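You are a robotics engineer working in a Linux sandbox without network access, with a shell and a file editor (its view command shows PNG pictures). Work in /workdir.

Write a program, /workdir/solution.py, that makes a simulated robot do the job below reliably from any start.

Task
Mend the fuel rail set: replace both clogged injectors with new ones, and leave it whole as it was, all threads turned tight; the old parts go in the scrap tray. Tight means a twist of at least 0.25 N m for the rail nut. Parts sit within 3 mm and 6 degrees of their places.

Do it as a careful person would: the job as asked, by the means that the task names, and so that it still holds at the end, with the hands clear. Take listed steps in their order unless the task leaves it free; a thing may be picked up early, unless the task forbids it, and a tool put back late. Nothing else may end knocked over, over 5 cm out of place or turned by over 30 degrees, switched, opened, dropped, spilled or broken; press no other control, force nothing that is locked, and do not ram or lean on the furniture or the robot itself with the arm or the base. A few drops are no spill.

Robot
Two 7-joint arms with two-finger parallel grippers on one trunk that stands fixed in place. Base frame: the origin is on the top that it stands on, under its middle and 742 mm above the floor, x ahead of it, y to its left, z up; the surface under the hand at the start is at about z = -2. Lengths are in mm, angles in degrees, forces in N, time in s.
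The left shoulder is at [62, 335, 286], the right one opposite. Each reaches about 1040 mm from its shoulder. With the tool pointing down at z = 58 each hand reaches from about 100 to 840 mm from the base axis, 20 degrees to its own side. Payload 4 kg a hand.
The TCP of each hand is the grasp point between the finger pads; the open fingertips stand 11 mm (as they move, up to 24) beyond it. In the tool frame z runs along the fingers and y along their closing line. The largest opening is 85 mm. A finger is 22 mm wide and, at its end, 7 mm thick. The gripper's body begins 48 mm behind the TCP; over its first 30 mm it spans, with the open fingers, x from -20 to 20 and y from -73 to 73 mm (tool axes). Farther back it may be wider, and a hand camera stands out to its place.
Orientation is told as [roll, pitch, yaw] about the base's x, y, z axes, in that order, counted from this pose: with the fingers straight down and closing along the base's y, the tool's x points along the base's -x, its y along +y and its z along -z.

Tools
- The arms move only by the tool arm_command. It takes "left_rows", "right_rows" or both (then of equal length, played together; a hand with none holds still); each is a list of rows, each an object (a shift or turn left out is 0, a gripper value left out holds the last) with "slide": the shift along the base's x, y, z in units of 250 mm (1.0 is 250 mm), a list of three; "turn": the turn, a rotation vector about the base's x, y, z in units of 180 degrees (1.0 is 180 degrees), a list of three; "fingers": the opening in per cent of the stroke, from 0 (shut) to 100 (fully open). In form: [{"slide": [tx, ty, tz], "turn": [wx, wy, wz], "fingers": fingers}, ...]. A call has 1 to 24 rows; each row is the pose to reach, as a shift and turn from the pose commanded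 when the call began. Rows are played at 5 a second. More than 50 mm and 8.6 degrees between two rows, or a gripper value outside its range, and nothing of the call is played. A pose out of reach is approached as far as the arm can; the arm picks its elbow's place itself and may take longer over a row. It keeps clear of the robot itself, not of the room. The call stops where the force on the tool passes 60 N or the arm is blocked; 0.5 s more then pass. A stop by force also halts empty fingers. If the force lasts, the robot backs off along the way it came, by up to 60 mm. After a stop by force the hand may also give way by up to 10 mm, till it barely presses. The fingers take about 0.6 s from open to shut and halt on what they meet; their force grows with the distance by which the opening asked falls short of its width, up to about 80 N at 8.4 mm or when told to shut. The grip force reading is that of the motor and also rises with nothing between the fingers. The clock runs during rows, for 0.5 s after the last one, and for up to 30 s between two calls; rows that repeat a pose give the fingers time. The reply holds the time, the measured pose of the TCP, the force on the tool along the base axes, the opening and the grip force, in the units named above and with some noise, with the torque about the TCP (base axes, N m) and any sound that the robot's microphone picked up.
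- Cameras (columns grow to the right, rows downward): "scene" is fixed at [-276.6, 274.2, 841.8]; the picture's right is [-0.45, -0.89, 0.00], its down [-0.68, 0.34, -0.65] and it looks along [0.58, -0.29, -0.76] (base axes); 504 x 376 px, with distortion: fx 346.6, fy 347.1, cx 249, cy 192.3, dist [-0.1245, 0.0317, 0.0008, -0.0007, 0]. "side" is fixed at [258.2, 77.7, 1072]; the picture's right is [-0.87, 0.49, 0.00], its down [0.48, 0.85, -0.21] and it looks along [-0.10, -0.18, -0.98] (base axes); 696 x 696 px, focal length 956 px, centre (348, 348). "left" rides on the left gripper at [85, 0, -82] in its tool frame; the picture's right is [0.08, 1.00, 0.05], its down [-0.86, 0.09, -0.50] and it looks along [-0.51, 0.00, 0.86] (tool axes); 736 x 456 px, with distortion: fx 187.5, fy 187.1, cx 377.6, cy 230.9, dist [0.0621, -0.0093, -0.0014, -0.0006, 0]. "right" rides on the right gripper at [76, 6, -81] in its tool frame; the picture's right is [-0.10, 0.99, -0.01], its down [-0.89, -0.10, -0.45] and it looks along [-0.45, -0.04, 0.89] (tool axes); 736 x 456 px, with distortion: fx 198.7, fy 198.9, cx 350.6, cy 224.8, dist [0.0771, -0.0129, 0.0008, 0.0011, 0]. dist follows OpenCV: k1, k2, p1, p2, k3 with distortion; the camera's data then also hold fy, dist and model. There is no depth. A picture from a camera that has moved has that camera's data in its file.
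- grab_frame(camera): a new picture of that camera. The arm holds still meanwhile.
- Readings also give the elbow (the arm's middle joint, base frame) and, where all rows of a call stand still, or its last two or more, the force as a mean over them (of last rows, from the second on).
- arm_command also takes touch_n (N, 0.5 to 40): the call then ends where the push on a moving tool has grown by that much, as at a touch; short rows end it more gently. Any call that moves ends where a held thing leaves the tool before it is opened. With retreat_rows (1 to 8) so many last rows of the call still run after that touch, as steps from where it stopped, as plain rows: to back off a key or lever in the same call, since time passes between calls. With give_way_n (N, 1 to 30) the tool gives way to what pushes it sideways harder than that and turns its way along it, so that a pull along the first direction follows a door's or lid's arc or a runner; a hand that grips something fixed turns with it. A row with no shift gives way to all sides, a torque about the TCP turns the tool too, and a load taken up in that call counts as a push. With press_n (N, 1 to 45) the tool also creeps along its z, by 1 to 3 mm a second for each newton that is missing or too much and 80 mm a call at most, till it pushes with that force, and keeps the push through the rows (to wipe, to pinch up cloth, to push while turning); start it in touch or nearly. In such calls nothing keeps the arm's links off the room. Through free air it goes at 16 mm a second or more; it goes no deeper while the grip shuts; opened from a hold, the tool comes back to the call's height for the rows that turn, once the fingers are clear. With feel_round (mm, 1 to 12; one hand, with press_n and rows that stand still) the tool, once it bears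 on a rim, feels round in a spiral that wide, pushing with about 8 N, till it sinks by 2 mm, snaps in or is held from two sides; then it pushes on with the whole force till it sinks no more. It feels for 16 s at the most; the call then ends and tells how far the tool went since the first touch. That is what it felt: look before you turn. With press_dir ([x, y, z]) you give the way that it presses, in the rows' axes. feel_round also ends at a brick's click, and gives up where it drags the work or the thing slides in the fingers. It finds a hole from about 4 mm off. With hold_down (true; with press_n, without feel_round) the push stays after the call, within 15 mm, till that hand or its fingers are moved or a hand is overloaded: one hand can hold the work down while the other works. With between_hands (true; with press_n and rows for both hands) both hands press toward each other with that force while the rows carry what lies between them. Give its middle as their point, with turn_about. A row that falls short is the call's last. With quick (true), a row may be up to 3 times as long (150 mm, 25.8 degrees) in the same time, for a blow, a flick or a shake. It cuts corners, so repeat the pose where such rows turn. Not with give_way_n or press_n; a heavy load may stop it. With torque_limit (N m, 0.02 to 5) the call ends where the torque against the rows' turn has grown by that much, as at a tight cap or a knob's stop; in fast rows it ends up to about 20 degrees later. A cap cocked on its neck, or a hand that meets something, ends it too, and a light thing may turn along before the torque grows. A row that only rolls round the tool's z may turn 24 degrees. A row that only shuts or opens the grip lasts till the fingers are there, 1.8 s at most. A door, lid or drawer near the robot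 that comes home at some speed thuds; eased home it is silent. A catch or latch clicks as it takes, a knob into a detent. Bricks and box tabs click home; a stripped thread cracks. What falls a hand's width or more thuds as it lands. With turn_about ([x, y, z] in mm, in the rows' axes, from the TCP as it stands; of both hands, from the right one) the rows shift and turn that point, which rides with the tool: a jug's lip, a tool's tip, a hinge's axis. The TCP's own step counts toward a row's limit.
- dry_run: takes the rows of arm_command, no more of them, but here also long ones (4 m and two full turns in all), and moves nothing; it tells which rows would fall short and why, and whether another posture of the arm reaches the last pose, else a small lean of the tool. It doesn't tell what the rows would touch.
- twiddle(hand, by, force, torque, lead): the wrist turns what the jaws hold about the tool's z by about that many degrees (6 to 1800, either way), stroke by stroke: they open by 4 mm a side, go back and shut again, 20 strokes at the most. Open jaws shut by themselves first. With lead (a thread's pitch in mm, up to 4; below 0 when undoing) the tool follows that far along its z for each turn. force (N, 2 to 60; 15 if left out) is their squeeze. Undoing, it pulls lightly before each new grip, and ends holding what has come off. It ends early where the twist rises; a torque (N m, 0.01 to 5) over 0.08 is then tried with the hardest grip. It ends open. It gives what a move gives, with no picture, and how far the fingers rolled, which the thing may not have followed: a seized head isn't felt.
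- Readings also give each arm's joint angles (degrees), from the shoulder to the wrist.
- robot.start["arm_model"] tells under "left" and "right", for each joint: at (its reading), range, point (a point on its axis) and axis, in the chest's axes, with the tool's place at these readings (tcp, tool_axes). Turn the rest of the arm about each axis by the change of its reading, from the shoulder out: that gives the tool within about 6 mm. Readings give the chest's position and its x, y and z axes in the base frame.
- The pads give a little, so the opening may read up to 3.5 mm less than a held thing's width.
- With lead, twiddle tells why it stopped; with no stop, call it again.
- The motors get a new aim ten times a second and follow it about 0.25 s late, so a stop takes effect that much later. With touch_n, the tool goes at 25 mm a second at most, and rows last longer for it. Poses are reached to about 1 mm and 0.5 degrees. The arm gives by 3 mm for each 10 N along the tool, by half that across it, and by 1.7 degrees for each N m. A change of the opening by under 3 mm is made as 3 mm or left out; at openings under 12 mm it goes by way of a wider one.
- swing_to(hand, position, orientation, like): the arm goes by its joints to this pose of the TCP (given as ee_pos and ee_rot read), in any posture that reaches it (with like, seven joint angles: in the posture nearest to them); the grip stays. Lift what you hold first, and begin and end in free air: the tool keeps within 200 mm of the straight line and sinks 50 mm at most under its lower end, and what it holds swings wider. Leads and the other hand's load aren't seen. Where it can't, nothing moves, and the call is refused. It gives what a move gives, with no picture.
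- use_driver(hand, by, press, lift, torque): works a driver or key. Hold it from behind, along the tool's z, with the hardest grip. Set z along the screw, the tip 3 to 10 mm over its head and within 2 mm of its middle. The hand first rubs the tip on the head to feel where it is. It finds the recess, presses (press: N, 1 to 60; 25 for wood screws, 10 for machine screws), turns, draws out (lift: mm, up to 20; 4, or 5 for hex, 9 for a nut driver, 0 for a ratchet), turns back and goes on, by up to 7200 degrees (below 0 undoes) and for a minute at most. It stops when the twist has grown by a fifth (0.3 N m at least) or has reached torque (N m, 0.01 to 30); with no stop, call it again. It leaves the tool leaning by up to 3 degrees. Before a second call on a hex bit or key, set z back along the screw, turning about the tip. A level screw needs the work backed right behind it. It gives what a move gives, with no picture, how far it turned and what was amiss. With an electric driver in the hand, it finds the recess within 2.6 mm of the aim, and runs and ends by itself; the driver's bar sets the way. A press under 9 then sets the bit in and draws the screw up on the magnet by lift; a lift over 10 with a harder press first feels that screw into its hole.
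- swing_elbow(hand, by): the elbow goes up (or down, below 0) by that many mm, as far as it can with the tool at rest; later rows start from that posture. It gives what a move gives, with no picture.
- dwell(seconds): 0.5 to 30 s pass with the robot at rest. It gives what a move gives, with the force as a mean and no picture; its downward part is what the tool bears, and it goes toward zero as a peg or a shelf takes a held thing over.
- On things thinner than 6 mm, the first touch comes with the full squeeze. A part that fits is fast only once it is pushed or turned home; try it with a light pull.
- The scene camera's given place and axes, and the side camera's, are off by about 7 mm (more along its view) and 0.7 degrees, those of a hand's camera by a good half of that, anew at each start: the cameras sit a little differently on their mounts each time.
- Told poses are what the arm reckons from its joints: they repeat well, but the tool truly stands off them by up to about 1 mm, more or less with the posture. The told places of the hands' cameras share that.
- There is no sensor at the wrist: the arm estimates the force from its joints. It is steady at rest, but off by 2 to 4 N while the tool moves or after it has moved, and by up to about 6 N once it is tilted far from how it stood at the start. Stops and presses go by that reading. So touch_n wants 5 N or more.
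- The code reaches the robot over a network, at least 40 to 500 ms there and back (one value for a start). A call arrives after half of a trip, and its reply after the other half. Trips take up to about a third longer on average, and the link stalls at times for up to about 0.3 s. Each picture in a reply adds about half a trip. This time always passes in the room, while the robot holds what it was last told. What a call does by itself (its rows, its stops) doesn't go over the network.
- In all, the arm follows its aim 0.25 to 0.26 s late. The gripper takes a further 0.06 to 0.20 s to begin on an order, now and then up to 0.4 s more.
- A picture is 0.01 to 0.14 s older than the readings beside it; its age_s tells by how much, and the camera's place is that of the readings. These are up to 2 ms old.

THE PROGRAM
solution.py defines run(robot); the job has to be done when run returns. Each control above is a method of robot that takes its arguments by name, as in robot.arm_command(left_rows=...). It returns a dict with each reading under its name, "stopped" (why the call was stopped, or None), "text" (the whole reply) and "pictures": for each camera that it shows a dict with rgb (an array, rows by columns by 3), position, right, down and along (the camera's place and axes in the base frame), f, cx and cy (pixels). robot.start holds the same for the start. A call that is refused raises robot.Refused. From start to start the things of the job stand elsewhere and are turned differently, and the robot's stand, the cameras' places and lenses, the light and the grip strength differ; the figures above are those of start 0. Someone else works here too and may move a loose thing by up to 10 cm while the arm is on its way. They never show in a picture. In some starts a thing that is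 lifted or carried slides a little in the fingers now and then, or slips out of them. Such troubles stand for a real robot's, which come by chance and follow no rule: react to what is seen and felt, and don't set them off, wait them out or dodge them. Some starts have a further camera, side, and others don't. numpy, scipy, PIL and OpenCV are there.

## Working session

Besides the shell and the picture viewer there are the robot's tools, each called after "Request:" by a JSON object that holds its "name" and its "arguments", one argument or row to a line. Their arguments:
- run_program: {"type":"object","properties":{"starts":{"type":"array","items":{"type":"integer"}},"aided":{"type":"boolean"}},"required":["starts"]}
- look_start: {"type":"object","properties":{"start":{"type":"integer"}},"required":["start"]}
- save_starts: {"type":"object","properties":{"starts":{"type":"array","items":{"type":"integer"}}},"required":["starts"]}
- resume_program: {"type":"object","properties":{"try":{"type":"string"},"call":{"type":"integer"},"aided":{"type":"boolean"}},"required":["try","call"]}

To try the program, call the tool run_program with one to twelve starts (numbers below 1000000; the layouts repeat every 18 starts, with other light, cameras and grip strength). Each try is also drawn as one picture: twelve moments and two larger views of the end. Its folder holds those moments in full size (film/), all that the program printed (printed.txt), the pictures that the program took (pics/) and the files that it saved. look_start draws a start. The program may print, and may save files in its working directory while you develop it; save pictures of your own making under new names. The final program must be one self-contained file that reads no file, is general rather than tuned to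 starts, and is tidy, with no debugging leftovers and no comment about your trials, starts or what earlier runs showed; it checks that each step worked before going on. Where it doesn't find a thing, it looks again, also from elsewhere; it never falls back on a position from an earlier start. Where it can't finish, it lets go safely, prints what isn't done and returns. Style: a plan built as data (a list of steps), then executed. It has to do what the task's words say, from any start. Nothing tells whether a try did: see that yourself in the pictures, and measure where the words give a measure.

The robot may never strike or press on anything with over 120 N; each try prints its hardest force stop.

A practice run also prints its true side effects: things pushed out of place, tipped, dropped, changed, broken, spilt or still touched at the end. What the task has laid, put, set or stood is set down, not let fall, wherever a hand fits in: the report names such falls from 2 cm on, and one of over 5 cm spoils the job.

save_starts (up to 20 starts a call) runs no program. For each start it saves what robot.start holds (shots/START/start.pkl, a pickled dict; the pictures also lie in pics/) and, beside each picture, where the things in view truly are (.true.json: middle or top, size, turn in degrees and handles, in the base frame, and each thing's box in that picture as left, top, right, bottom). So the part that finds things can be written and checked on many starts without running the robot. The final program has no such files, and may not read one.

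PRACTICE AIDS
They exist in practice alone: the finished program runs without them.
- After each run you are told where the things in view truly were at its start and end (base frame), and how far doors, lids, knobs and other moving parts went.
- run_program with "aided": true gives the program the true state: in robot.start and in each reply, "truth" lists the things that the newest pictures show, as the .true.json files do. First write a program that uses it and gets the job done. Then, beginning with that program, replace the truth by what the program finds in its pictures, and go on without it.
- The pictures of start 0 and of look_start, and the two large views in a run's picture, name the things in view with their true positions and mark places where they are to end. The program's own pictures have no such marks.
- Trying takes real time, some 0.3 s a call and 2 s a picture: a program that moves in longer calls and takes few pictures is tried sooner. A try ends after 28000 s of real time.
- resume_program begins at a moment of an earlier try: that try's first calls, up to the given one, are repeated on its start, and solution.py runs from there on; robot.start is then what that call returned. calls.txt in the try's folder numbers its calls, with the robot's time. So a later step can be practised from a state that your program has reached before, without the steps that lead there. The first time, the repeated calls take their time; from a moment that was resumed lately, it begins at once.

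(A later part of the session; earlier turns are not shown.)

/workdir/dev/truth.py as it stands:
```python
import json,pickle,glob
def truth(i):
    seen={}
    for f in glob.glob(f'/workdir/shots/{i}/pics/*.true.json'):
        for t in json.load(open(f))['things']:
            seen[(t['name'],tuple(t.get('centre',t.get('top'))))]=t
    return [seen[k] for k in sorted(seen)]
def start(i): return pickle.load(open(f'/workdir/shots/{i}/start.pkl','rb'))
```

```bash
cd /workdir/dev; cat src/e_hands.py
```

```text
# ---------------------------------------------------------------- the hands

FREE_ROOM = 25.0
PLAY = 12.0
TOUCH = 10.0
GIVE = 0.3
BOWS = 0, -35, 35, -70, 70, -110, 110, -160, 160


def true_camera_shift(view):
    """How far a hand camera truly is off its told place, found from where it sees the open fingers.

    The view is given in the tool frame, and so is the shift.
    """
    h, t = OPEN / 2, fingertip(OPEN)
    edges = [(np.multiply(a, (1, side, 1)), np.multiply(b, (1, side, 1)), side) for side in (-1, 1)
             for a, b in (((-11, h, t - 30), (-11, h, t - 4)), ((-6.5, h, t), (7.5, h, t)))]
    points = np.vstack([np.linspace(a, b, 10) for a, b, _ in edges])
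    along = np.repeat([unit(b - a) * side for a, b, side in edges], 10, axis=0)
    normals = unit(view.project(points + along) - view.project(points))[:, ::-1] * (1, -1)
    across = np.arange(-14, 14.1, 0.7)
    shifts = box(across, across, np.arange(-14, 14.1, 2)) @ axes_from(view.camera.at, Y).T
    pixels, light = view.project(points - shifts[:, None]), np.log(view.tint("light") + 20)
    contrast = np.clip(sample(light, pixels + normals) - sample(light, pixels - normals), -0.6, 0.6).mean(1)
    shift = shifts[contrast.argmax()]
    for _ in range(3):
        seen = find_edges(view, "dark", view.project(points - shift), normals, 2)[0]
        shift = least_squares(lambda d: ((view.project(points - d) - seen) * normals).sum(1), shift,
                              loss="soft_l1", f_scale=0.3).x
    return shift


class Hand:
    """One arm with its gripper and camera. `readings` is shared by both hands."""

    def __init__(self, robot, name, readings):
        self.robot, self.name, self.readings = robot, name, readings
        self.side = 1 if name == "left" else -1
        self.shoulder = SHOULDER * (1, self.side, 1)
        self.rest = from_above((370, 540 * self.side, 380), 60 * self.side)
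        self.aim = self.pose
        self.mount = self.pose.inverse() @ camera_of(robot.start["pictures"][name])
        self.correction = upright(ORIGIN)
        self.held, self.grasp, self.held_gap, self.snapped = None, None, 0.0, False
        self.grip = self.first_grip = self.grip_bias = None
        self.random = np.random.default_rng(0)

    def read(self, what):
        return np.array(self.readings[f"{self.name}_{what}"], float)

    @property
    def pose(self):
        rotation = Rotation.from_euler("xyz", self.read("ee_rot"), degrees=True)
        return Pose(self.read("ee_pos"), rotation.as_matrix() @ DOWN)

    @property
    def gap(self):
        return float(self.read("finger_gap"))

    @property
    def push(self):
        """The force with which the tool pushes down; below 0 it pulls."""
        return self.read("contact_force")[2]

    @property
    def load(self):
        """The parts of what is held, in the tool frame."""
        return self.held.parts(self.grip) if self.held else []

    def reach_to(self, point):
        return norm((point - self.shoulder)[:2])

    def heard(self, sound):
        return any(line.startswith("heard") and sound in line for line in self.readings["text"].splitlines())

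    def arm_parts(self, tool=None):
        """The arm's links as they stand, or as they would with the tool at a pose."""
        elbow = elbow_for(self.side, tool) if tool else self.read("elbow")
        return [rod(self.shoulder, elbow, 62), rod(elbow, (tool or self.pose).backed(HAND_LENGTH).at, 55)]

    def parts(self, tool=None):
        return self.arm_parts(tool) + (tool or self.pose).place(gripper_parts(self.gap) + WRIST_PARTS + self.load)

    def gauge(self, obstacles, gap=None):
        """A function that tells how much room the arm and its load would have with the tool at a pose."""
        points = hand_points(round(gap or self.gap))
        points = np.vstack([points, wireframe(self.load, 15)]) if self.held else points

        def room(tool, solid=obstacles):
            forearm = np.linspace(elbow_for(self.side, tool), tool.backed(HAND_LENGTH).at, 8)
            return solid.clearance(tool(points), solid.clearance(forearm, 105) - 50)

        return room

    def take_picture(self):
        return self.robot.grab_frame(camera=self.name)["pictures"][self.name]

    def calibrate(self, pictures):
        """Sets the camera's place right by pictures from several poses, in whose mean only the fingers stay sharp."""
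        mean = dict(pictures[0], rgb=np.mean([picture["rgb"] for picture in pictures], axis=0))
        self.correction = upright(true_camera_shift(View(mean, self.mount)) @ self.mount.axes)

    def look(self, picture=None):
        """The view of a picture from its camera, or else of a new one."""
        picture = picture or self.take_picture()
        view = View(picture, camera_of(picture) @ self.correction)
        return view.without((camera_of(picture) @ self.mount.inverse()).place(gripper_parts(self.gap)))

    def take(self, thing, grasp):
        """Notes that the fingers have shut on a thing, which brings it to their middle."""
        self.held, self.grasp, self.held_gap = thing, grasp, self.gap
        self.grip = (grasp.tool.inverse() @ thing.pose).moved(grasp.tool.local(self.pose.at) * (-1, 0, -1))
        if grasp.hold == "top":
            self.know_grip(self.grip, self.look())

    def see_grip(self, view):
        return self.held.fit_in_hand([view.seen_from(self.pose)], self.first_grip)

    def know_grip(self, grip, view):
        """Takes a measure of the grip, and notes by how much the hand's own view is off it."""
        self.grip = self.first_grip = grip
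        self.grip_bias = self.see_grip(view).inverse() @ grip

    def check_grip(self):
        """Looks how far a thing held by its top has slid in the fingers, and tells whether it is still held so."""
        if abs(self.gap - self.held_gap) > 2.5:
            self.grasp.hold = "awkward"
        if self.grasp.hold == "top":
            self.grip = self.see_grip(self.look()) @ self.grip_bias
        return self.grasp.hold == "top"

    def tool_for_load(self, pose):
        """The tool pose that brings the held thing to a pose."""
        return pose @ self.grip.inverse()

    def leave(self):
        """Notes that the held thing stays where it is now."""
        thing, self.held = self.held, None
        thing.pose = self.pose @ self.grip
        return thing

    def rows(self, poses):
        """The rows for poses, with turns that run on smoothly past half a revolution."""
        rows, last = [], ORIGIN
        for shift, vector in map(self.aim.way_to, poses):
            last = min(vector, vector - 360 * unit(vector), key=lambda v: norm(v - last))
            rows.append({"slide": (shift / 250).tolist(), "turn": (last / 180).tolist()})
        return rows

    def note(self, reply, aim=None):
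        """Takes in the reply to a call that moved this arm."""
        self.readings.update(reply)
        self.aim = self.pose if aim is None or reply["stopped"] else aim
        self.snapped = self.heard("snap") or self.snapped and not self.heard("pop")
        if self.held and (self.gap < self.held_gap / 2 or "left the tool" in reply["text"]):
            thing = self.leave()
            thing.lost = True
            raise Trouble(f"the {thing.name} slipped out of the {self.name} hand")

    def command(self, rows, **options):
        """Plays rows and tells whether they were stopped."""
        aim = self.aim.moved(np.multiply(rows[-1].get("slide", ORIGIN), 250))
        aim = aim.turned(np.multiply(rows[-1].get("turn", ORIGIN), 180))
        self.note(self.robot.arm_command(**{f"{self.name}_rows": rows}, **options), aim)
        if "out of reach" in self.readings["text"]:
            self.aim = self.pose
            raise Trouble(f"the {self.name} arm cannot reach its place")
        return bool(self.readings["stopped"])

    def set_gap(self, gap):
        self.command([{"fingers": float(np.clip(gap / 85 * 100, 0, 100))}])

    def is_at(self, pose, slack):
        shift, vector = self.pose.way_to(pose)
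        return norm(shift) < slack and norm(vector) < slack * 0.6

    def follow(self, poses):
        """Goes through poses in free air and comes to rest at the last."""
        poses = [*poses, poses[-1]]
        for first in range(0, len(poses), 24):
            if self.command(self.rows(poses[first:first + 24])):
                raise Trouble(f"the {self.name} arm was stopped on its way")
        if not self.is_at(poses[-1], 2.0):
            self.command([{}, {}])
        if not self.is_at(poses[-1], 8.0):
            raise Trouble(f"the {self.name} arm did not get to its place")

    def line(self, goal, step, start=None):
        start = start or self.aim
        shift, vector = start.way_to(goal)
        count = int(max(norm(shift) / step, norm(vector) / 8)) + 1
        return [start.moved(shift * k / count).turned(vector * k / count) for k in range(1, count + 1)]

    def move(self, goal, step=30):
        self.follow(self.line(goal, step))

    def settle(self, goal):
        """Goes to a pose and corrects what the readings show to be left over."""
        for slack in (0.4, 0.8, 1.0):
            if self.is_at(goal, slack):
                break
            self.aim = self.pose
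            self.move(goal)

    def shift(self, vector, step=30, **options):
        """Shifts the aim, in touch with things or not, and tells whether that was stopped."""
        return self.command(self.rows(self.line(self.aim.moved(vector), step)), **options)

    def feel(self, vector, force=TOUCH):
        """Shifts slowly and tells whether that ended at a touch. A touch counts once it is felt twice."""
        end, way, first_touch = self.aim.at + vector, unit(vector), None
        while self.shift(vector, max(2.0, norm(vector) / 23), touch_n=force):
            vector = way * ((end - self.aim.at) @ way)
            if vector @ way < GIVE * force + 1 or first_touch is not None and norm(self.aim.at - first_touch) < 1:
                return True
            first_touch = self.aim.at
        return False

    def ease_off(self):
        """Stops pushing down or pulling up."""
        self.shift((self.pose.at - self.aim.at) * Z)

    def press(self, force):
        """Pushes down until a snap is heard, the force is reached or the tool is driven aside, and eases off."""
        for _ in range(18):
            is_over = self.snapped or self.push >= force or norm((self.pose.at - self.aim.at)[:2]) > 5
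            if is_over or self.shift(-np.clip((force - self.push) / 10, 0.7, 2) * Z):
                break
        self.ease_off()

    def is_held_down(self):
        """Tells by a light pull whether what the fingers grip is fast."""
        height = self.pose.at[2]
        self.shift(4 * Z)
        rise = self.pose.at[2] - height
        self.shift(-4 * Z)
        return rise < 2.5

    def roll(self, angle, rise=0.0, step=11, **options):
        """Turns the upright tool about the vertical, and tells whether that was stopped."""
        count = int(abs(angle) / step) + 1
        axis = -self.aim.axes[:, 2]
        return self.command([{"turn": (axis * angle * k / count / 180).tolist(),
                              "slide": [0, 0, rise * k / count / 250]}
                             for k in range(1, count + 1)], **options)

    def twist_met(self, angle):
        """Turns what lies between the fingers with the hardest grip, lets go, and tells the twist that this freed."""
        self.set_gap(0)
        self.roll(angle)
        twist = self.read("wrist_torque")[2]
        self.set_gap(self.gap + PLAY / 2)
        return twist - self.read("wrist_torque")[2]

    def can_bend_to(self, pose):
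        joints = joints_for(self.side, pose)
        return all(JOINTS_POSSIBLE[k, 0] <= joints[k] <= JOINTS_POSSIBLE[k, 1] for k in (3, 5))

    def raised(self, pose, height):
        """The pose lifted toward a height, as far as the joints allow."""
        while pose.at[2] < height and self.can_bend_to(pose.moved(20 * Z)):
            pose = pose.moved(20 * Z)
        return pose

    def drawn_clear(self, pose, room):
        """The pose drawn back until it has room round it, as far as the joints allow."""
        best, most = pose, room(pose)
        for backed in map(pose.backed, range(15, 160, 15)):
            if most >= FREE_ROOM or not self.can_bend_to(backed):
                break
            best, most = max((best, most), (backed, room(backed)), key=lambda pair: pair[1])
        return best

    def arc(self, first, last):
        """The tool poses by which the joints go straight from one posture to another."""
        postures = np.linspace(first, last, int(abs(last - first).max() / 3) + 2)
        fine = [tool_for(self.side, joints) for joints in postures]
        steps = [max(norm(shift) / 40, norm(vector) / 7) for shift, vector in map(Pose.way_to, fine, fine[1:])]
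        even_steps = np.linspace(0, sum(steps), int(sum(steps) + 1.99))
        shares = np.interp(even_steps, np.cumsum([0] + steps), np.linspace(0, 1, len(fine)))
        return [tool_for(self.side, first + (last - first) * share) for share in shares[1:]]

    def bowed(self, poses, bow):
        """The way on from the first of these poses to the last, with its middle bent aside by so much."""
        aside = bow * turn(Z * heading(poses[-1].at - poses[0].at)) @ Y
        shares = 1 - np.linspace(-1, 1, len(poses)) ** 4
        poses = [pose.moved(share * aside) for pose, share in zip(poses, shares)]
        return [pose for start, goal in zip(poses, poses[1:]) for pose in self.line(goal, 45, start)]

    def search(self, first, last, is_free):
        """A free route between postures, from trees of short moves grown at both ends; None if they do not meet."""
        def nearest(tree, joints):
            return min(tree, key=lambda path: norm((path[-1] - joints) * JOINT_LEVERS))

        trees = [[first]], [[last]]
        for count in range(1200):
            target = self.random.uniform(*JOINTS_POSSIBLE.T)
            path = nearest(trees[count % 2], target)
            way = target - path[-1]
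            path = path + [path[-1] + way * min(1, self.random.uniform(4, 25) / norm(way * JOINT_LEVERS))]
            if is_free(self.arc(*path[-2:])):
                trees[count % 2].append(path)
                rest = nearest(trees[1 - count % 2], path[-1])
                if is_free(self.arc(path[-1], rest[-1])):
                    path, route = (rest + path[::-1] if count % 2 else path + rest[::-1]), []
                    while len(path) > 1:
                        far = next((k for k in range(len(path) - 1, 1, -1) if is_free(self.arc(path[0], path[k]))), 1)
                        route, path = route + self.arc(path[0], path[far]), path[far:]
                    return route
        return None

    def plain_routes(self, start, goal):
        """Routes between two poses that rise, cross and sink, the lowest first; for a load also ones that bow aside."""
        for height in (0, 120, 180, 240, 320, 420):
            up, down = self.raised(start, height), self.raised(goal, height)
            arc = [up] + self.arc(joints_for(self.side, up), joints_for(self.side, down))
            for bow in BOWS if self.held else BOWS[:1]:
                crossing = self.bowed(arc, bow)
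                if not bow or all(map(self.can_bend_to, crossing)):
                    yield self.line(up, 40, start) + crossing + self.line(goal, 30, down)

    def routes(self, start, goal, room, parts, hazard):
        """Free routes between two poses, the safest first. They come close only to parts that are close at an end."""
        def is_free(route):
            return all(-120 < pose.at[0] < 720 and abs(pose.at[1]) < 660 and room(pose, kept_clear) >= 0
                       for pose in route[1::2] + route[::2])

        def risk(route):
            return hazard(np.array([self.held.middle(pose @ self.grip) for pose in route])).sum() if self.held else 0

        plain = sorted(self.plain_routes(start, goal), key=risk)
        solids = (Solid([part]) for part in parts)
        at_ends = np.array([min(FREE_ROOM, room(start, solid), room(goal, solid)) for solid in solids])
        for slack in (3, 13, 19):
            kept_clear = Solid(parts, np.maximum(at_ends - slack, min(at_ends.min() - 3, 12)))
            yield from filter(is_free, plain)
            yield from filter(None, [self.search(joints_for(self.side, start), joints_for(self.side, goal), is_free)])

    def can_follow(self, poses):
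        some = poses[::-(len(poses) // 24 + 1)][::-1]
        try:
            return "every row is in reach" in self.robot.dry_run(**{f"{self.name}_rows": self.rows(some)})["text"]
        except self.robot.Refused:
            return False

    def ease_posture(self):
        """Rolls the wrist back from beyond half a turn and brings the elbow up, which is where routes expect them."""
        wrist = self.read("joint angles")[6]
        if abs(wrist - joints_for(self.side, self.pose)[6]) > 260:
            self.roll(0.3 * wrist * self.side)
        for _ in range(3):
            if norm(self.read("elbow") - elbow_for(self.side, self.pose)) > 130:
                self.note(self.robot.swing_elbow(hand=self.name, by=400))

    def is_wound_up(self):
        """Tells whether an empty arm is in quite another posture than routes expect."""
        joints = self.read("joint angles")
        return not self.held and (abs(joints[0]) > 160 or abs(joints - joints_for(self.side, self.pose)).max() > 120)

    def unwind(self):
        """At rest, goes by the joints to the posture that routes expect there, with the elbow out of the way."""
        joints = joints_for(self.side, self.rest)
        angles = Rotation.from_matrix(self.rest.axes @ DOWN).as_euler("xyz", degrees=True)
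        if abs(self.read("joint angles") - joints).max() > 20:
            with contextlib.suppress(self.robot.Refused):
                self.note(self.robot.swing_to(hand=self.name, position=self.rest.at.tolist(),
                                              orientation=angles.tolist(), like=joints.tolist()))

    def travel(self, goal, obstacles, gap=None, hazard=None):
        """Goes to a pose, clear of the obstacles, and arrives with this opening."""
        room, present_room = self.gauge(obstacles, gap), self.gauge(obstacles)
        if room(goal) < -3:
            raise NoRoom(f"there is no room for the {self.name} hand at its place")
        way_out = self.drawn_clear(self.aim, lambda pose: min(room(pose), present_room(pose)))
        if way_out is not self.aim:
            self.move(way_out)
        if gap and abs(gap - self.gap) > 2:
            self.set_gap(gap)
        self.ease_posture()
        way_in, self.aim = self.drawn_clear(goal, room), self.pose
        for route in self.routes(self.aim, way_in, room, obstacles.parts, hazard):
            route += self.line(goal, 25, way_in)
            if self.can_follow(route):
                self.follow(route)
                self.ease_posture()
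                return
        raise NoRoom(f"the {self.name} arm finds no way to its place")
```

```bash
cd /workdir/dev; cat src/a_geometry.py src/b_robot_model.py; cat res.py; cat t91.py; cat mk.sh final.sh lg.sh
```

```text
"""Mends the fuel rail set: nuts and rail off, clogged injectors out, new ones in, rail and nuts back on.

Lengths are in mm and angles in degrees. Part sizes are nominal; the set's own scale is measured.
"""
import contextlib
import copy
import functools
import itertools
from dataclasses import dataclass, replace

import cv2
import numpy as np
from scipy.ndimage import map_coordinates
from scipy.optimize import least_squares
from scipy.spatial import ConvexHull
from scipy.spatial.transform import Rotation

# ---------------------------------------------------------------- geometry

X, Y, Z = np.eye(3)
ORIGIN = np.zeros(3)
DOWN = np.diag([-1.0, 1.0, -1.0])


class Trouble(Exception):
    """A step has not worked."""


class NoRoom(Trouble):
    """No arm can get to a place; nothing has been touched."""


def norm(v):
    return np.linalg.norm(v, axis=-1)


def unit(v):
    return np.asarray(v, float) / np.maximum(norm(v), 1e-12)[..., None]


def turn(vector):
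    """The rotation by a rotation vector in degrees."""
    return cv2.Rodrigues(np.radians(np.asarray(vector, float)))[0]


def turn_vector(axes):
    return Rotation.from_matrix(axes).as_rotvec(degrees=True)


def heading(v):
    return np.degrees(np.arctan2(v[1], v[0]))


def angle_between(a, b):
    return np.degrees(np.arccos(np.clip(unit(a) @ unit(b), -1, 1)))


def wrap(angle):
    return (angle + 180) % 360 - 180


def axes_from(z, x):
    """Axes with this z, and with x as near to the given one as can be."""
    z = unit(z)
    x = unit(x - z * (x @ z))
    return np.column_stack([x, np.cross(z, x), z])


def tilted(axes, tilt):
    """The axes turned the shortest way until their z is at this angle to the vertical."""
    return turn(unit(np.cross(axes[:, 2], Z)) * (angle_between(axes[:, 2], Z) - tilt)) @ axes


@dataclass(frozen=True, eq=False)
class Pose:
    """A place and three axes (columns). Calling it maps points out of its frame."""
    at: np.ndarray
    axes: np.ndarray

    def __call__(self, points):
        return np.asarray(points, float) @ self.axes.T + self.at

    def __matmul__(self, other):
        return Pose(self(other.at), self.axes @ other.axes)

    def place(self, parts, scale=1.0):
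        return [self(part * scale) for part in parts]

    def local(self, points):
        return (np.asarray(points, float) - self.at) @ self.axes

    def inverse(self):
        return Pose(self.local(ORIGIN), self.axes.T)

    def moved(self, shift):
        return Pose(self.at + shift, self.axes)

    def turned(self, vector):
        return Pose(self.at, turn(vector) @ self.axes)

    def backed(self, distance):
        """Drawn back along its own z."""
        return self.moved(-distance * self.axes[:, 2])

    def way_to(self, other):
        """The shift and the rotation vector that lead to another pose."""
        return other.at - self.at, turn_vector(other.axes @ self.axes.T)

    def nudged(self, change):
        """Shifted by change[:3] and turned by change[3:6], both in its own axes."""
        return Pose(self(change[:3]), self.axes @ turn(change[3:6]))


def upright(at, yaw=0.0):
    return Pose(np.asarray(at, float), turn(Z * yaw))


def from_above(at, facing):
    """The pose of a tool that points down, with its camera toward this heading."""
    return Pose(np.asarray(at, float), axes_from(-Z, turn(Z * facing) @ X))


def box(xs, ys, zs):
    return np.array(list(itertools.product(xs, ys, zs)), float)


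def lathe(*rings, sides=24):
    """The vertices of rings (z, radius) round the z axis."""
    a = np.arange(sides) * 2 * np.pi / sides
    return np.vstack([np.column_stack([r * np.cos(a), r * np.sin(a), np.full(sides, z)]) for z, r in rings])


def rod(start, end, radius):
    along = np.subtract(end, start, dtype=float)
    pose = Pose(np.asarray(start, float), axes_from(along, np.eye(3)[abs(along).argmin()]))
    return pose(lathe((0, radius), (norm(along), radius), sides=12))


def wireframe(parts, spacing):
    """Points along the edges and face diagonals of convex parts."""
    points = []
    for part in parts:
        edges = {edge for face in ConvexHull(part).simplices for edge in itertools.combinations(sorted(face), 2)}
        points += [part] + [np.linspace(part[a], part[b], int(norm(part[a] - part[b]) / spacing) + 2)[1:-1]
                            for a, b in edges]
    return np.vstack(points)


class Solid:
    """Convex parts, given by their vertices and grown by margins, to which distances can be measured."""

    def __init__(self, parts, margins=0.0):
        self.parts = list(parts)
        margins = np.broadcast_to(margins, len(self.parts))[:, None]
        self.faces = [np.unique(ConvexHull(part).equations.round(5), axis=0) - margin * (0, 0, 0, 1)
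                      for part, margin in zip(self.parts, margins)]
        self.lows = np.array([part.min(0) for part in self.parts]) - margins
        self.highs = np.array([part.max(0) for part in self.parts]) + margins

    def clearance(self, points, enough=60.0):
        """The least distance of the points, negative inside; off edges and corners it errs on the short side."""
        points = np.ascontiguousarray(points.T)
        apart = np.maximum(self.lows - points.max(1), points.min(1) - self.highs).max(1)
        for k in np.argsort(apart):
            if apart[k] >= enough:
                break
            outside = np.maximum(self.lows[k, :, None] - points, points - self.highs[k, :, None]).max(0)
            near = outside < enough
            beyond = (self.faces[k][:, :3] @ points[:, near] + self.faces[k][:, 3:]).max(0)
            enough = np.maximum(beyond, outside[near]).min(initial=enough)
        return float(enough)
# ---------------------------------------------------------------- the robot's shape

OPEN = 85.3
SHOULDER = np.array([60.0, 330.0, 285.6])
UPPER_ARM, FOREARM, HAND_LENGTH = 420.8, 314.4, 309.5
JOINTS_EASY = np.array([(-120, 120), (-60, 90), (-1, 1), (25, 134), (-100, 100), (28, 100), (-110, 110)])
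JOINTS_POSSIBLE = np.array([(-165, 165), (-110, 120), (-2, 2), (10, 142), (-150, 150), (12, 113), (-150, 150)])
JOINT_LEVERS = np.array([1, 1, 0, 0.8, 0.5, 0.6, 0.25])
WRIST_PARTS = [lathe((-135, 40), (-350, 50), sides=12), box((30, 74), (-47, 47), (-170, -133)),
               box((30, 115), (-24, 24), (-128, -68))]
STAND_PARTS = ([lathe((-15, 60), (135, 60)), box((-115, 0), (-36, 36), (85, 135)),
                rod((-20, 0, 100), (-100, 0, 750), 32)]
               + [part + SHOULDER * (1, side, 0) for side in (-1, 1)
                  for part in (box((-52, 52), (-52, 52), (-15, 6)), lathe((0, 48), (200, 48), (250, 58), (335, 58)))])


def fingertip(gap):
    """How far the fingertips stand beyond the TCP at this opening."""
    return np.sqrt(57.15 ** 2 - (gap / 2 - 5.4) ** 2) - 32.3


def gripper_parts(gap):
    """The gripper as convex parts in the tool frame."""
    h, t = gap / 2, fingertip(gap)
    knuckle = box((-13.5, 13.5), (h + 21, h + 31), (t - 55, t - 46))
    hinge = box((-19.5, 19.5), (h + 1, h + 13), (t - 50, t - 39))
    finger = [box((-11, 11), (h, h + 7), (t - 38, t)),
              box((-7.5, 7.5), (h + 6, h + 14), (t - 42, t - 5)),
              np.vstack([knuckle, hinge * (0.7, 1, 1)]),
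              np.vstack([knuckle, box((-13.5, 13.5), (50, 63 + h / 8), (-68 - h / 2, -60 - h / 2))]),
              np.vstack([hinge, box((-19.5, 19.5), (7, 19), (-83, -72))])]
    body = [lathe((-56, 30), (-73, 40), (-135, 40), sides=12), box((-58, -35), (-15, 15), (-118, -82))]
    return finger + [part * (1, -1, 1) for part in finger] + body


@functools.lru_cache(maxsize=None)
def hand_points(gap):
    """Points all over the gripper, its camera and the wrist, in the tool frame."""
    return np.vstack([wireframe(gripper_parts(gap), 12), wireframe(WRIST_PARTS, 30)])


def joints_for(side, tool):
    """The joint angles that give a tool pose with the elbow up (side: 1 left, -1 right)."""
    wrist = tool.backed(HAND_LENGTH).at - SHOULDER * (1, side, 1)
    bend = np.arccos(np.clip((wrist @ wrist - UPPER_ARM ** 2 - FOREARM ** 2) / (2 * UPPER_ARM * FOREARM), -1, 1))
    lean = np.arctan2(norm(wrist[:2]), wrist[2])
    lean -= np.arctan2(FOREARM * np.sin(bend), UPPER_ARM + FOREARM * np.cos(bend))
    m = (turn(Z * heading(wrist)) @ turn(Y * np.degrees(lean + bend))).T @ tool.axes * (-1, -1, 1)
    rest = [lean, 0, bend, side * np.arctan2(m[1, 2], m[0, 2]), np.arccos(np.clip(m[2, 2], -1, 1)),
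            side * np.arctan2(m[2, 1], -m[2, 0])]
    return np.array([-side * heading(wrist), *np.degrees(rest)])


def tool_for(side, joints):
    """The inverse of joints_for."""
    upper = turn(Z * -side * joints[0]) @ turn(Y * joints[1])
    fore = upper @ turn(Y * joints[3])
    axes = fore @ turn(Z * side * joints[4]) @ turn(Y * joints[5]) @ turn(Z * (side * joints[6] + 180))
    wrist = SHOULDER * (1, side, 1) + UPPER_ARM * upper[:, 2] + FOREARM * fore[:, 2]
    return Pose(wrist + HAND_LENGTH * axes[:, 2], axes)


def elbow_for(side, tool):
    joints = joints_for(side, tool)
    return SHOULDER * (1, side, 1) + turn(Z * -side * joints[0]) @ turn(Y * joints[1]) @ (UPPER_ARM * Z)


def strain(side, tool):
    """1 for each joint that is close to its end and a little for a straight wrist; infinite out of reach."""
    joints = joints_for(side, tool)
    shares = ((joints[:, None] - JOINTS_EASY) / (JOINTS_POSSIBLE - JOINTS_EASY)).max(1).clip(0)
    return np.inf if shares.max() > 1 else float(shares @ shares + max(0, 50 - joints[5]) / 100)
"""rebuilds a worker offline from the pictures of a final-build run; writes resume experiments"""
from t64 import *
import os,base64,zlib,glob as _g
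def setup(RUN):
    class Rb:
        class Refused(Exception): pass
        def dry_run(s,**k): return dict(text='every row is in reach')
    rb=Rb(); rb.start=pickle.load(open('/workdir/shots/%s/start.pkl'%RUN.split('start')[1],'rb')); w=Worker(rb)
    def pic(name):
        j=json.load(open(f'/workdir/runs/{RUN}/pics/{name}.json')); j['rgb']=cv2.imread(f'/workdir/runs/{RUN}/pics/{name}.png')[...,::-1]; return j
    views=[]
    for h in w.hands:
        ps=[pic(f.split('/')[-1][:-4]) for f in sorted(_g.glob(f'/workdir/runs/{RUN}/pics/*_{h.name}.png'))[:4]]; h.calibrate(ps)
        views+=[h.look(p).without(h.arm_parts(camera_of(p)@h.mount.inverse())+w.other(h).parts(None if h.side>0 or p is ps[0] else w.other(h).rest)+STAND_PARTS) for p in ps]
    w.bench=b=Bench(views); w.views=views
    def look(name,thing):
        h=w.hands[name.endswith('right')]; p=pic(name); tool=camera_of(p)@h.mount.inverse()
        v=h.look(p).without(h.arm_parts(tool)+w.other(h).parts(w.other(h).rest)+b.lookalikes(thing)); v.empty=v.without(w.surroundings(thing)).clear; v.tool=tool; v.name=name; return v
    return w,b,look
def experiment(w,name,body,plan):
    blob=base64.b64encode(zlib.compress(pickle.dumps((w.bench,[h.correction for h in w.hands],[h.mount for h in w.hands]))))
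    open(name,'w').write('''
import io,base64,zlib
class _U(_p.Unpickler):
    def find_class(s,m,n): return globals()[n] if m=='lib' else super().find_class(m,n)
def restore(w):
    w.bench,C,M=_U(io.BytesIO(zlib.decompress(base64.b64decode(%r)))).load(); b=w.bench
    for h,c,m in zip(w.hands,C,M): h.correction,h.mount=c,m
%s
_run2=run
def run(robot):
    for c in ('left','right'): robot.start.setdefault('pictures',{})[c]=robot.grab_frame(camera=c)['pictures'][c]
    _run2(robot)
%s
'''%(blob,body,plan))
exec(open('t90.py').read().split("experiment(")[0])
b.frame=upright((235.3,-24.3,-2.2),-80.25); b.scale=0.953
for t in b.things: t.scale=b.scale
for k in (0,1): b.seated[k].pose=b.spot(SEATS[k],SEAT_HEIGHT)
for k in range(4): b.seated[k].home=b.spot(SEATS[k],SEAT_HEIGHT)
b.spares[0].pose=b.seated[2].home
inj.lost=False; inj.pose=inj.centred(np.array([178,80,10.]),turn(Y*90))
experiment(w,'e27.py','''
def drag(w):
    t=w.bench.spares[1]; w.locate(t); w.drag_out(t); w.locate(t)
''',"PLAN[:]=[('restore',restore),('drag',drag),PLAN[7]]\nATTEMPTS=2")
#!/bin/bash
# mk.sh [experiment.py] : builds solution.py with instrumentation
cd /workdir/dev; (for f in src/[a-z]*.py; do cat $f; echo; echo; done; cat dbg.py $@) > ../solution.py; python3 -c "compile(open('/workdir/solution.py').read(),'s','exec')"; date
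#!/bin/bash
cd /workdir/dev; python3 - <<'P'
import glob,ast,re,collections
s='\n\n\n'.join(open(f).read().strip('\n') for f in sorted(glob.glob('src/[a-z]*.py')))+'\n'
open('/workdir/solution.py','w').write(s)
t=ast.parse(s); words=collections.Counter(re.findall(r'[A-Za-z_]\w*',re.sub(r'""".*?"""|#[^\n]*','',s,flags=re.S)))
names={n.name for n in ast.walk(t) if isinstance(n,(ast.FunctionDef,ast.ClassDef))}|{n.id for n in ast.walk(t) if isinstance(n,ast.Name) and isinstance(n.ctx,ast.Store)}|{n.attr for n in ast.walk(t) if isinstance(n,ast.Attribute) and isinstance(n.ctx,ast.Store)}|{(a.asname or a.name) for n in ast.walk(t) if isinstance(n,(ast.Import,ast.ImportFrom)) for a in n.names}
print('used once:',[n for n in names if words[n]<2])
for f in ast.walk(t):
    if isinstance(f,ast.FunctionDef):
        loads={n.id for n in ast.walk(f) if isinstance(n,ast.Name) and isinstance(n.ctx,ast.Load)}
        un=[a.arg for a in f.args.args if a.arg not in loads and a.arg!='self']+[n.id for n in ast.walk(f) if isinstance(n,ast.Name) and isinstance(n.ctx,ast.Store) and n.id not in loads and n.id!='_']
        if un: print('unused in',f.name,un)
print('lines',s.count('\n'),'longest',max(map(len,s.split('\n'))))
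P
grep -n -i "open(\|pickle\|truth\|debug\|trial\|start [0-9]\|imwrite\|sleep\|print(" ../solution.py; grep -n "#" ../solution.py | cut -c1-150; md5sum ../solution.py
#!/bin/bash
# lg.sh run from to : compact log lines between call numbers
awk -v a=$2 -v b=$3 '{n=substr($2,2)+0} n>=a && n<=b' /workdir/runs/$1/log.txt | sed 's/  */ /g; s/\[ /[/g; s/ \]/]/g; s/cpu.*//; s/stopped: //; s/^ *[0-9.]* //' | ( [ -z "$Q" ] && sed 's/ q \[[^]]*\]//' || cat ) | cut -c1-${W:-170}
```

```bash
cd /workdir/dev; cat t90.py; echo ----; cat dbg.py | head -80; ls ../runs | tail -8; ls ../runs/051*/ ../runs/051*/pics | head -60; cat ../runs/049_start163/printed.txt | head -20; tail -30 ../runs/049_start163/calls.txt | cut -c1-150
```

```text
from res import *
from truth import truth
w,b,look=setup('049_start162'); print(b.frame.at,heading(b.frame.axes[:,0]),b.scale,[s.middle() for s in b.spares],b.clogged_seats)
T=truth(0); r=[t for t in T if t['name']=='fuel rail'][0]; sc=r['size'][0]/339; print(r['centre'],r['yaw'],sc,r['centre'][2]-123*sc)
b.nuts[0].pose=upright((420,474,b.table)); b.nuts[1].pose=upright((469,-275,b.table)); b.rail.pose=upright((470,-400,b.table),-140)
for k,p in zip(b.clogged_seats,((336,-352),(284,-321))): b.seated[k].home=b.seated[k].pose; b.seated[k].pose=b.seated[k].centred(np.array([*p,11.]),turn(Y*90))
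b.spares.sort(key=lambda s:-s.middle()[0]); b.spares[0].pose=b.seated[2].home; b.spares[0].mounted=True; inj=b.spares[1]; inj.lost=True; inj.pose=upright((150,20,150))
experiment(w,'e27.py','',"PLAN[:]=[('restore',restore),PLAN[7],PLAN[-1]]\nATTEMPTS=4")
for names in (('414_left','418_left','424_left'),('438_left','441_left','447_left'),('458_left','461_left','466_left'),('501_left','506_left','511_left'),('522_left','526_left','531_left'),('542_left','545_left','549_left')):
    vs=[look(n,inj) for n in names]; p,m=inj.find(vs[:2],np.array([178,70,10.]),125,b.table); p2,m2=inj.fit(vs,p); t=vs[2].tool.backed(-40)
    print(names[2],round(m,2),round(m2,2),'mid',b.frame.local(p2(32*Z*b.scale)),'axis',p2.axes[:,2]@b.frame.axes,'conn',-p2.axes[:,1]@b.frame.axes,'tool z',t.axes[:,2]@b.frame.axes,'y',t.axes[:,1]@b.frame.axes,'tips',b.frame.local(t(box((0,),(-31,31),(fingertip(62),)))).ravel())
----

# ---- dev instrumentation
import builtins as _b, pickle as _p, time as _t, sys as _s
np.set_printoptions(precision=2, suppress=True, linewidth=220)
_log = open('log.txt', 'w'); _S = dict(t=0, n=0, calls=0, truth=None)
def log(*a): _b.print('%6.1f #%d' % (_S['t'], _S['calls']), *a, file=_log, flush=True)
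def print(*a): log('PRINT', *a); _b.print(*a)
def _who(k=2):
    f = _s._getframe(k); names = []
    while f and len(names) < 3:
        if not f.f_code.co_name.startswith(('_', '<')) and f.f_code.co_name not in ('command',): names.append(f.f_code.co_name)
        f = f.f_back
    return '<'.join(names)
def _rd(r): return {k: x for k, x in r.items() if k.startswith(('left_', 'right_'))}
class _Spy:
    def __init__(s, r): s.r = r; s.start = r.start; s.Refused = r.Refused; _S['truth'] = r.start.get('truth'); [p.update(readings=_rd(r.start)) for p in r.start['pictures'].values()]
    def __getattr__(s, n):
        def _f(**k):
            r = getattr(s.r, n)(**k); _S['calls'] += 1; _S['t'] = r.get('t', _S['t'])
            if n == 'grab_frame':
                _S['truth'] = r.get('truth'); r['pictures'][k['camera']]['readings'] = _rd(_S['w'].hands[0].readings); return r
            if n == 'dry_run':
                if 'every row' not in r['text']: log('   dry', _who(), r['text'][:200].replace('\n', ' | '))
                return r
            for h in ('left', 'right'):
                if h + '_rows' in k or k.get('hand') == h:
                    extra = [l[:110] for l in r['text'].split('\n') if not l.startswith(('left_', 'right_', 'chest', 't:', 'left joints', 'right joints'))]
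                    log('  ', h[0].upper(), _who(), np.array(r[h + '_ee_pos']), np.array(r[h + '_ee_rot']), 'g', r[h + '_finger_gap'], 'F', np.round(r[h + '_contact_force']).astype(int), 'T', r[h + '_wrist_torque'][2], 'q', np.round(r[h + '_joint angles']).astype(int), *extra)
            return r
        return _f
_view = Hand.look
def _pp(P): return P and (P.at, P.axes)
def _saving_view(self, picture=None):
    picture = picture or self.robot.grab_frame(camera=self.name)['pictures'][self.name]
    v = _view(self, picture); _S['n'] += 1; w = _S.get('w')
    d = dict(picture); d['rgb'] = cv2.imencode('.png', np.asarray(picture['rgb']))[1]
    _p.dump(dict(pic=d, hand=self.name, gap=self.gap, mount=_pp(self.mount), corr=_pp(self.correction), who=_who(), tag=_S.get('tag'), truth=_S['truth'], call=_S['calls'],
                 held={h.name: (h.held.name, _pp(h.grip)) for h in (w.hands if w else []) if h.held}, bench=w and w.bench and (_pp(w.bench.frame), w.bench.scale, [(t.name, _pp(t.pose)) for t in w.bench.things]), lost=w and w.bench and [t.lost for t in w.bench.things],
                 readings=picture['readings']), open('v%03d.pkl' % _S['n'], 'wb'))
    log('   view', _S['n'], self.name, _who())
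    return v
def look(self, picture=None): return _saving_view(self, picture)
Hand.look = look
def _cmp(thing, pose):
    if pose is None: return 'NONE'
    kind = thing.name.split()[-1]
    c = pose(np.array({'nut': (0, 0, 7.5), 'rail': (0, 0, 23), 'injector': (0, -5, 32)}[kind]) * thing.scale)
    T = [t for t in _S['truth'] or [] if t['name'].endswith(kind)]
    out = '%s yaw %.1f tilt %.1f' % (c.round(1), heading(pose.axes[:, 0]), angle_between(pose.axes[:, 2], Z))
    if T: t = min(T, key=lambda t: norm(c - t['centre'])); out += ' | err %s yaw %s tilt %s' % ((c - t['centre']).round(1), t['yaw'], t['tilt'])
    return out
def _watch(cls, name):
    f = getattr(cls, name)
    def _g(self, *a, **k):
        t = _t.process_time(); _S['deep'] = _S.get('deep', 0) + 1
        try: r = f(self, *a, **k)
        finally: _S['deep'] -= 1
        if _S['deep']: return r
        if name == 'fit_in_hand':
            h = _s._getframe(1).f_locals.get('taker') or _s._getframe(1).f_locals.get('self')
            log('SEE', self.name, name, _cmp(self, h.pose @ r), 'grip', r.at.round(1), 'chg', *[x.round(1) for x in a[1].way_to(r)], 'cpu %.1f' % (_t.process_time() - t))
        else: log('SEE', self.name, name, 'match %.2f' % r[1], _cmp(self, r[0]), 'cpu %.1f' % (_t.process_time() - t))
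        return r
    setattr(cls, name, _g)
for _c in Thing.__subclasses__(): _watch(_c, 'find'); _watch(_c, 'fit'); _watch(_c, 'fit_in_hand')
def _step(title, f):
    def _g(w, *a):
        _S['w'] = w; _S['tag'] = title; log('STEP', title); return f(w, *a)
    return _g
_las = look_at_seat
def look_at_seat(w, inj):
    _las(w, inj); log('SEE seat', _cmp(inj, inj.pose), 'home yaw %.1f' % heading(inj.home.axes[:, 0]))
_tm = Hand.twist_met
def twist_met(h, a):
    t = _tm(h, a); log('TWIST', a, '%.2f' % t); return t
Hand.twist_met = twist_met
_run = run
def run(robot):
    PLAN[:] = [(t, _step(t, f), *a) for t, f, *a in PLAN]
    try: _run(_Spy(robot))
049_start167
049_start168
049_start169
049_start170
049_start171
049_start172
049_start173
051_start162
../runs/051_start162/:
calls.txt
film
film.png
log.txt
pics
printed.txt
solution.py
v001.pkl
v002.pkl
v003.pkl
v004.pkl
v005.pkl
v006.pkl
v007.pkl
v008.pkl
v009.pkl
v010.pkl
v011.pkl
v012.pkl
v013.pkl
v014.pkl
v015.pkl
v016.pkl

../runs/051_start162/pics:
475_left.json
475_left.png
476_right.json
476_right.png
479_left.json
479_left.png
483_left.json
483_left.png
503_left.json
503_left.png
508_left.json
508_left.png
511_left.json
511_left.png
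514_left.json
514_left.png
518_left.json
518_left.png
528_left.json
528_left.png
533_left.json
533_left.png
538_left.json
538_left.png
550_left.json
550_left.png
553_left.json
553_left.png
558_left.json
558_left.png
569_left.json
569_left.png
572_left.json
572_left.png
Trouble in the step 'screw the first rail nut on tight': there is no pose with room enough.
Trouble in the step 'screw the first rail nut on tight': there is no pose with room enough.
Trouble in the step 'screw the first rail nut on tight': there is no pose with room enough.
Trouble in the step 'screw the first rail nut on tight': there is no pose with room enough.
Trouble in the step 'screw the first rail nut on tight': there is no pose with room enough.
Trouble in the step 'screw the first rail nut on tight': there is no pose with room enough.
Trouble in the step 'screw the first rail nut on tight': there is no pose with room enough.
Trouble in the step 'screw the first rail nut on tight': there is no pose with room enough.
Not done: screw the first rail nut on tight; screw the second rail nut on tight.
537 1201.5 s grab_frame
538 1202.3 s dry_run
539 1205.5 s arm_command
540 1205.9 s grab_frame
541 1211.2 s arm_command
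542 1213.4 s arm_command
543 1214.1 s dry_run
544 1216.5 s arm_command
545 1216.9 s grab_frame
546 1217.7 s dry_run
547 1220.6 s arm_command
548 1221.0 s grab_frame
549 1226.1 s arm_command
550 1228.0 s arm_command
551 1228.6 s dry_run
552 1232.9 s arm_command
553 1235.2 s swing_to
554 1235.7 s dry_run
555 1241.4 s arm_command
556 1244.9 s arm_command
557 1245.2 s grab_frame
558 1246.0 s dry_run
559 1248.8 s arm_command
560 1249.2 s grab_frame
561 1254.3 s arm_command
562 1256.4 s arm_command
563 1256.9 s dry_run
564 1262.6 s arm_command
565 1266.5 s arm_command
566 1269.1 s swing_to
```

```bash
cd /workdir/dev; W=210 ./lg.sh 051_start162 0 70 | grep -v "view " | head -60; ls ../runs/049_start163/pics | tail -40 | tr '\n' ' '; sed -n 425,470p ../runs/049_start163/calls.txt | tr '\n' ';'
```

```text
#0 STEP restore
#0 STEP drag
#2 L follow<travel<travel [178.1 80.2 180.3] [0.3 0.1 -149.9] g 85.2 F [-1 0 1] T -0.08
#5 L follow<travel<travel [177.9 79.9 180.3] [-0.2 -0.2 59.9] g 85.2 F [-2 0 2] T 0.04
#6 L follow<travel<travel [177.9 79.8 180.2] [-0.2 -0.2 60.] g 85.2 F [-2 0 2] T 0.05
#7 SEE injector find match 0.63 [180. 82.1 11.9] yaw -167.4 tilt 80.7 | err [1. -2.9 2.9] yaw -170.0 tilt 72 
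#9 L follow<travel<travel [401.9 472.9 354.6] [0. -0.2 -140.9] g 85.2 F [0 0 0] T 0.11
#10 L follow<travel<travel [370. 539.8 379.4] [-0.1 0. -120.3] g 85.2 F [-2 0 0] T 0.08
#11 L unwind<send_to_rest<go [369.9 540.2 379.7] [0.1 -0.2 -119.9] g 85.2 F [0 -1 3] T -0.07
#12 R set_gap<travel<travel [370.1 -540. 379.5] [-0.1 -0.1 120.2] g 0.0 F [2 2 0] T -0.11
#14 R follow<travel<travel [178.6 88.1 140.9] [0. 0. -179.8] g 0.0 F [2 2 1] T 0.11
#15 R follow<travel<travel [178.4 87.3 73.6] [-0.1 0. -179.9] g 0.0 F [-1 0 0] T -0.01
#16 R shift<feel<drag_out [178.5 88. 62.2] [-0.1 0.1 -179.9] g 0.0 F [0 0 1] T 0.13 stopped in row 10 (right hand): the force on the tool changed by as much as was asked; the commanded pose now 
#17 R shift<feel<drag_out [178.6 87.9 62.1] [0. 0.1 -179.9] g 0.0 F [1 0 0] T 0.0 stopped in row 4 (right hand): the force on the tool changed by as much as was asked; the commanded pose now l
#18 R shift<drag_out<drag [178.6 87.9 62.1] [-0.1 0.2 -179.9] g 0.0 F [0 -3 9] T -0.03
#19 R shift<drag_out<drag [156.2 49.2 57.9] [-0.1 0.1 -179.9] g 0.0 F [1 2 -1] T -0.16
#20 R follow<move<drag_out [156.2 48.7 83.] [-0.1 0.1 -179.9] g 0.0 F [1 2 0] T 0.04
#22 R follow<travel<travel [369.3 -540.1 380.4] [-0.2 0. 119.8] g 0.0 F [0 1 0] T 0.1
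#23 R follow<travel<travel [369.6 -539.9 380.2] [-0.1 0. 119.9] g 0.0 F [0 1 0] T 0.11
#25 L follow<travel<travel [166.5 68.2 137.6] [-0.1 -0.1 -149.8] g 85.2 F [0 1 2] T 0.03
#28 L follow<travel<travel [167.9 68.2 198.3] [0.1 0.1 57.3] g 85.2 F [0 0 1] T -0.03
#29 L follow<travel<travel [167.8 68.7 137.6] [0. 0.1 30.] g 85.2 F [1 -2 3] T -0.05
#30 L ease_posture<travel<travel [167.8 68.5 137.6] [0. 0.1 30.] g 85.2 F [0 -1 2] T -0.06 left hand out of reach, approached as far as the arm can: row 1
#31 SEE injector find match 0.66 [182.5 82.2 16.3] yaw 29.1 tilt 72.3 | err [3.5 -2.8 7.3] yaw -170.0 tilt 72 
#31 STEP fit the second new injector
#33 L follow<travel<travel [178.3 88.6 186.1] [0. 0.1 30.] g 85.2 F [0 1 1] T -0.08
#36 L follow<travel<travel [178.1 88.8 185.2] [0.1 -0.2 149.7] g 85.2 F [-1 2 1] T -0.07
#37 SEE injector find match 0.75 [184.1 83.4 17.5] yaw 33.3 tilt 75.0 | err [5.1 -1.6 8.5] yaw -170.0 tilt 72 
#38 L set_gap<travel<travel [178.1 88.8 185.2] [0.1 -0.2 149.7] g 72.4 F [-1 2 1] T -0.08
#40 L follow<travel<travel [157.2 52.7 69.9] [-26.4 23.6 -177.1] g 72.4 F [0 0 2] T -0.2
#41 SEE injector fit match 0.72 [182.8 83.2 15.8] yaw 28.8 tilt 70.6 | err [3.8 -1.8 6.8] yaw -170.0 tilt 72 
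#41 SEE injector fit match 0.75 [181.9 84. 13.7] yaw 30.2 tilt 69.7 | err [2.9 -1. 4.7] yaw -170.0 tilt 72 
#42 L follow<move<settle [162.2 65.3 51.] [-21.4 24.7 -176.8] g 72.4 F [3 0 1] T 0.09
#43 L follow<move<settle [163.2 66.4 52.] [-21.5 24.3 -176.8] g 72.4 F [3 0 1] T -0.02
#44 L shift<feel<close_on [171.1 74. 34.6] [-21.5 24.3 -176.8] g 72.4 F [0 -1 2] T -0.07
#45 L set_gap<close_on<pick_up [168.3 58.2 40.2] [-19.4 24.3 -176.8] g 0.0 F [0 -20 14] T -0.21
#45 PRINT Trouble in the step 'fit the second new injector': the fingers did not shut on the injector.
#46 L set_gap<draw_back<carry_out [168.1 58.9 40.2] [-19.5 24.3 -176.8] g 6.0 F [1 0 1] T -0.2
#46 STEP fit the second new injector
#47 L follow<move<travel [137.2 39.1 111.1] [-21.3 24.4 -177.2] g 6.0 F [2 2 0] T -0.32
#48 L set_gap<travel<travel [137.4 39.1 110.7] [-21.4 24.4 -177.2] g 85.2 F [2 2 0] T -0.31
#50 L follow<travel<travel [178.4 89.7 185.1] [-0.2 0. -149.7] g 85.2 F [1 -2 1] T -0.05
#53 L follow<travel<travel [177.9 90. 184.7] [0.1 -0.2 59.7] g 85.2 F [1 0 2] T -0.07
#54 L follow<travel<travel [177.9 90. 184.7] [0.1 -0.2 59.8] g 85.2 F [1 1 2] T -0.06
#55 SEE injector find match 0.63 [183.4 81.4 20.5] yaw 19.7 tilt 82.0 | err [4.4 -3.6 11.5] yaw -170.0 tilt 72 
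#56 L set_gap<travel<travel [177.9 90. 184.7] [0.1 -0.2 59.8] g 73.2 F [1 1 2] T -0.06
#58 L follow<travel<travel [162.2 43.4 124.6] [-17.4 12.6 -170.8] g 73.2 F [1 -2 1] T -0.08
#59 L follow<travel<travel [172.1 62.9 69.2] [-17.4 12.5 -170.8] g 73.2 F [0 -1 0] T -0.09
#60 SEE injector fit match 0.59 [181.1 81.4 19.7] yaw 16.5 tilt 73.2 | err [2.1 -3.6 10.7] yaw -170.0 tilt 72 
#60 SEE injector fit match 0.45 [179. 82.4 15.8] yaw 15.6 tilt 69.8 | err [-0. -2.6 6.8] yaw -170.0 tilt 72 
#61 L follow<move<settle [173.1 69.9 50.8] [-17.4 12.5 -170.8] g 73.2 F [-1 -1 0] T -0.17
#62 L follow<move<settle [174.3 70.5 51.1] [-17. 12.1 -170.8] g 73.2 F [0 -1 0] T -0.14
#63 L shift<feel<close_on [174.5 74.7 33.5] [-16.5 12. -171.5] g 73.6 F [-8 -5 5] T -0.5
#64 L set_gap<close_on<pick_up [173.3 70.7 48.3] [-18.5 12.2 -171.4] g 27.2 F [-1 1 21] T 0.05 stopped in row 1 (left hand): the held thing left the tool; the commanded pose is now the measured one
#64 PRINT Trouble in the step 'fit the second new injector': the fingers did not shut on the injector.
#65 L set_gap<draw_back<carry_out [173.2 70.6 48.3] [-18.5 12.4 -171.6] g 33.5 F [0 1 2] T -0.09
#66 L shift<draw_back<carry_out [169.4 60.6 68.6] [-17. 12.2 -171.2] g 33.5 F [1 1 1] T -0.13
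#66 STEP fit the second new injector
#67 L follow<move<travel [162.2 45.1 110.4] [-16.9 12.2 -171.2] g 33.5 F [-1 0 0] T -0.14
#68 L follow<move<travel [162.3 45.4 110.2] [-17. 12.2 -171.2] g 33.5 F [-1 0 0] T -0.13
497_left.json 497_left.png 503_left.json 503_left.png 528_right.json 528_right.png 532_right.json 532_right.png 541_left.json 541_left.png 544_left.json 544_left.png 552_right.json 552_right.png 557_right.json 557_right.png 564_right.json 564_right.png 568_right.json 568_right.png 574_right.json 574_right.png 578_right.json 578_right.png 585_right.json 585_right.png 588_right.json 588_right.png 593_right.json 593_right.png 596_right.json 596_right.png 601_right.json 601_right.png 604_right.json 604_right.png 614_left.json 614_left.png 617_left.json 617_left.png 425 941.2 s arm_command;426 942.7 s arm_command;427 943.2 s dry_run;428 945.4 s arm_command;429 945.8 s grab_frame;430 946.8 s dry_run;431 952.4 s arm_command;432 958.2 s arm_command;433 961.0 s arm_command;434 961.4 s grab_frame;435 962.2 s dry_run;436 966.4 s arm_command;437 966.8 s grab_frame;438 969.8 s arm_command;439 970.3 s dry_run;440 974.2 s arm_command;441 974.6 s grab_frame;442 976.5 s arm_command;443 979.4 s arm_command;444 981.0 s arm_command;445 981.4 s grab_frame;446 985.7 s arm_command;447 986.6 s dry_run;448 992.3 s arm_command;449 994.4 s arm_command;450 997.1 s swing_elbow;451 997.5 s grab_frame;452 999.1 s arm_command;453 1003.1 s arm_command;454 1005.0 s arm_command;455 1006.3 s arm_command;456 1007.3 s arm_command;457 1008.4 s arm_command;458 1009.5 s arm_command;459 1010.5 s arm_command;460 1011.7 s arm_command;461 1012.7 s arm_command;462 1014.0 s arm_command;463 1015.7 s arm_command;464 1017.1 s arm_command;465 1017.6 s dry_run;466 1023.2 s arm_command;467 1024.3 s arm_command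;468 1026.1 s swing_elbow;469 1033.3 s swing_to;470 1033.8 s dry_run;
```

```bash
cd /workdir/dev; python3 -c "
import cv2,numpy as np
a=[cv2.imread('/workdir/runs/051_start162/pics/%s.png'%n) for n in ('503_left','508_left')]
b=[cv2.imread('/workdir/runs/049_start163/pics/%s.png'%n) for n in sorted(f[:-4] for f in __import__('os').listdir('/workdir/runs/049_start163/pics') if f.endswith('png'))[-2:]]
cv2.imwrite('/workdir/v/a.jpg',np.vstack([np.hstack(a),np.hstack(b)]))"
```

```text
(no output)
```

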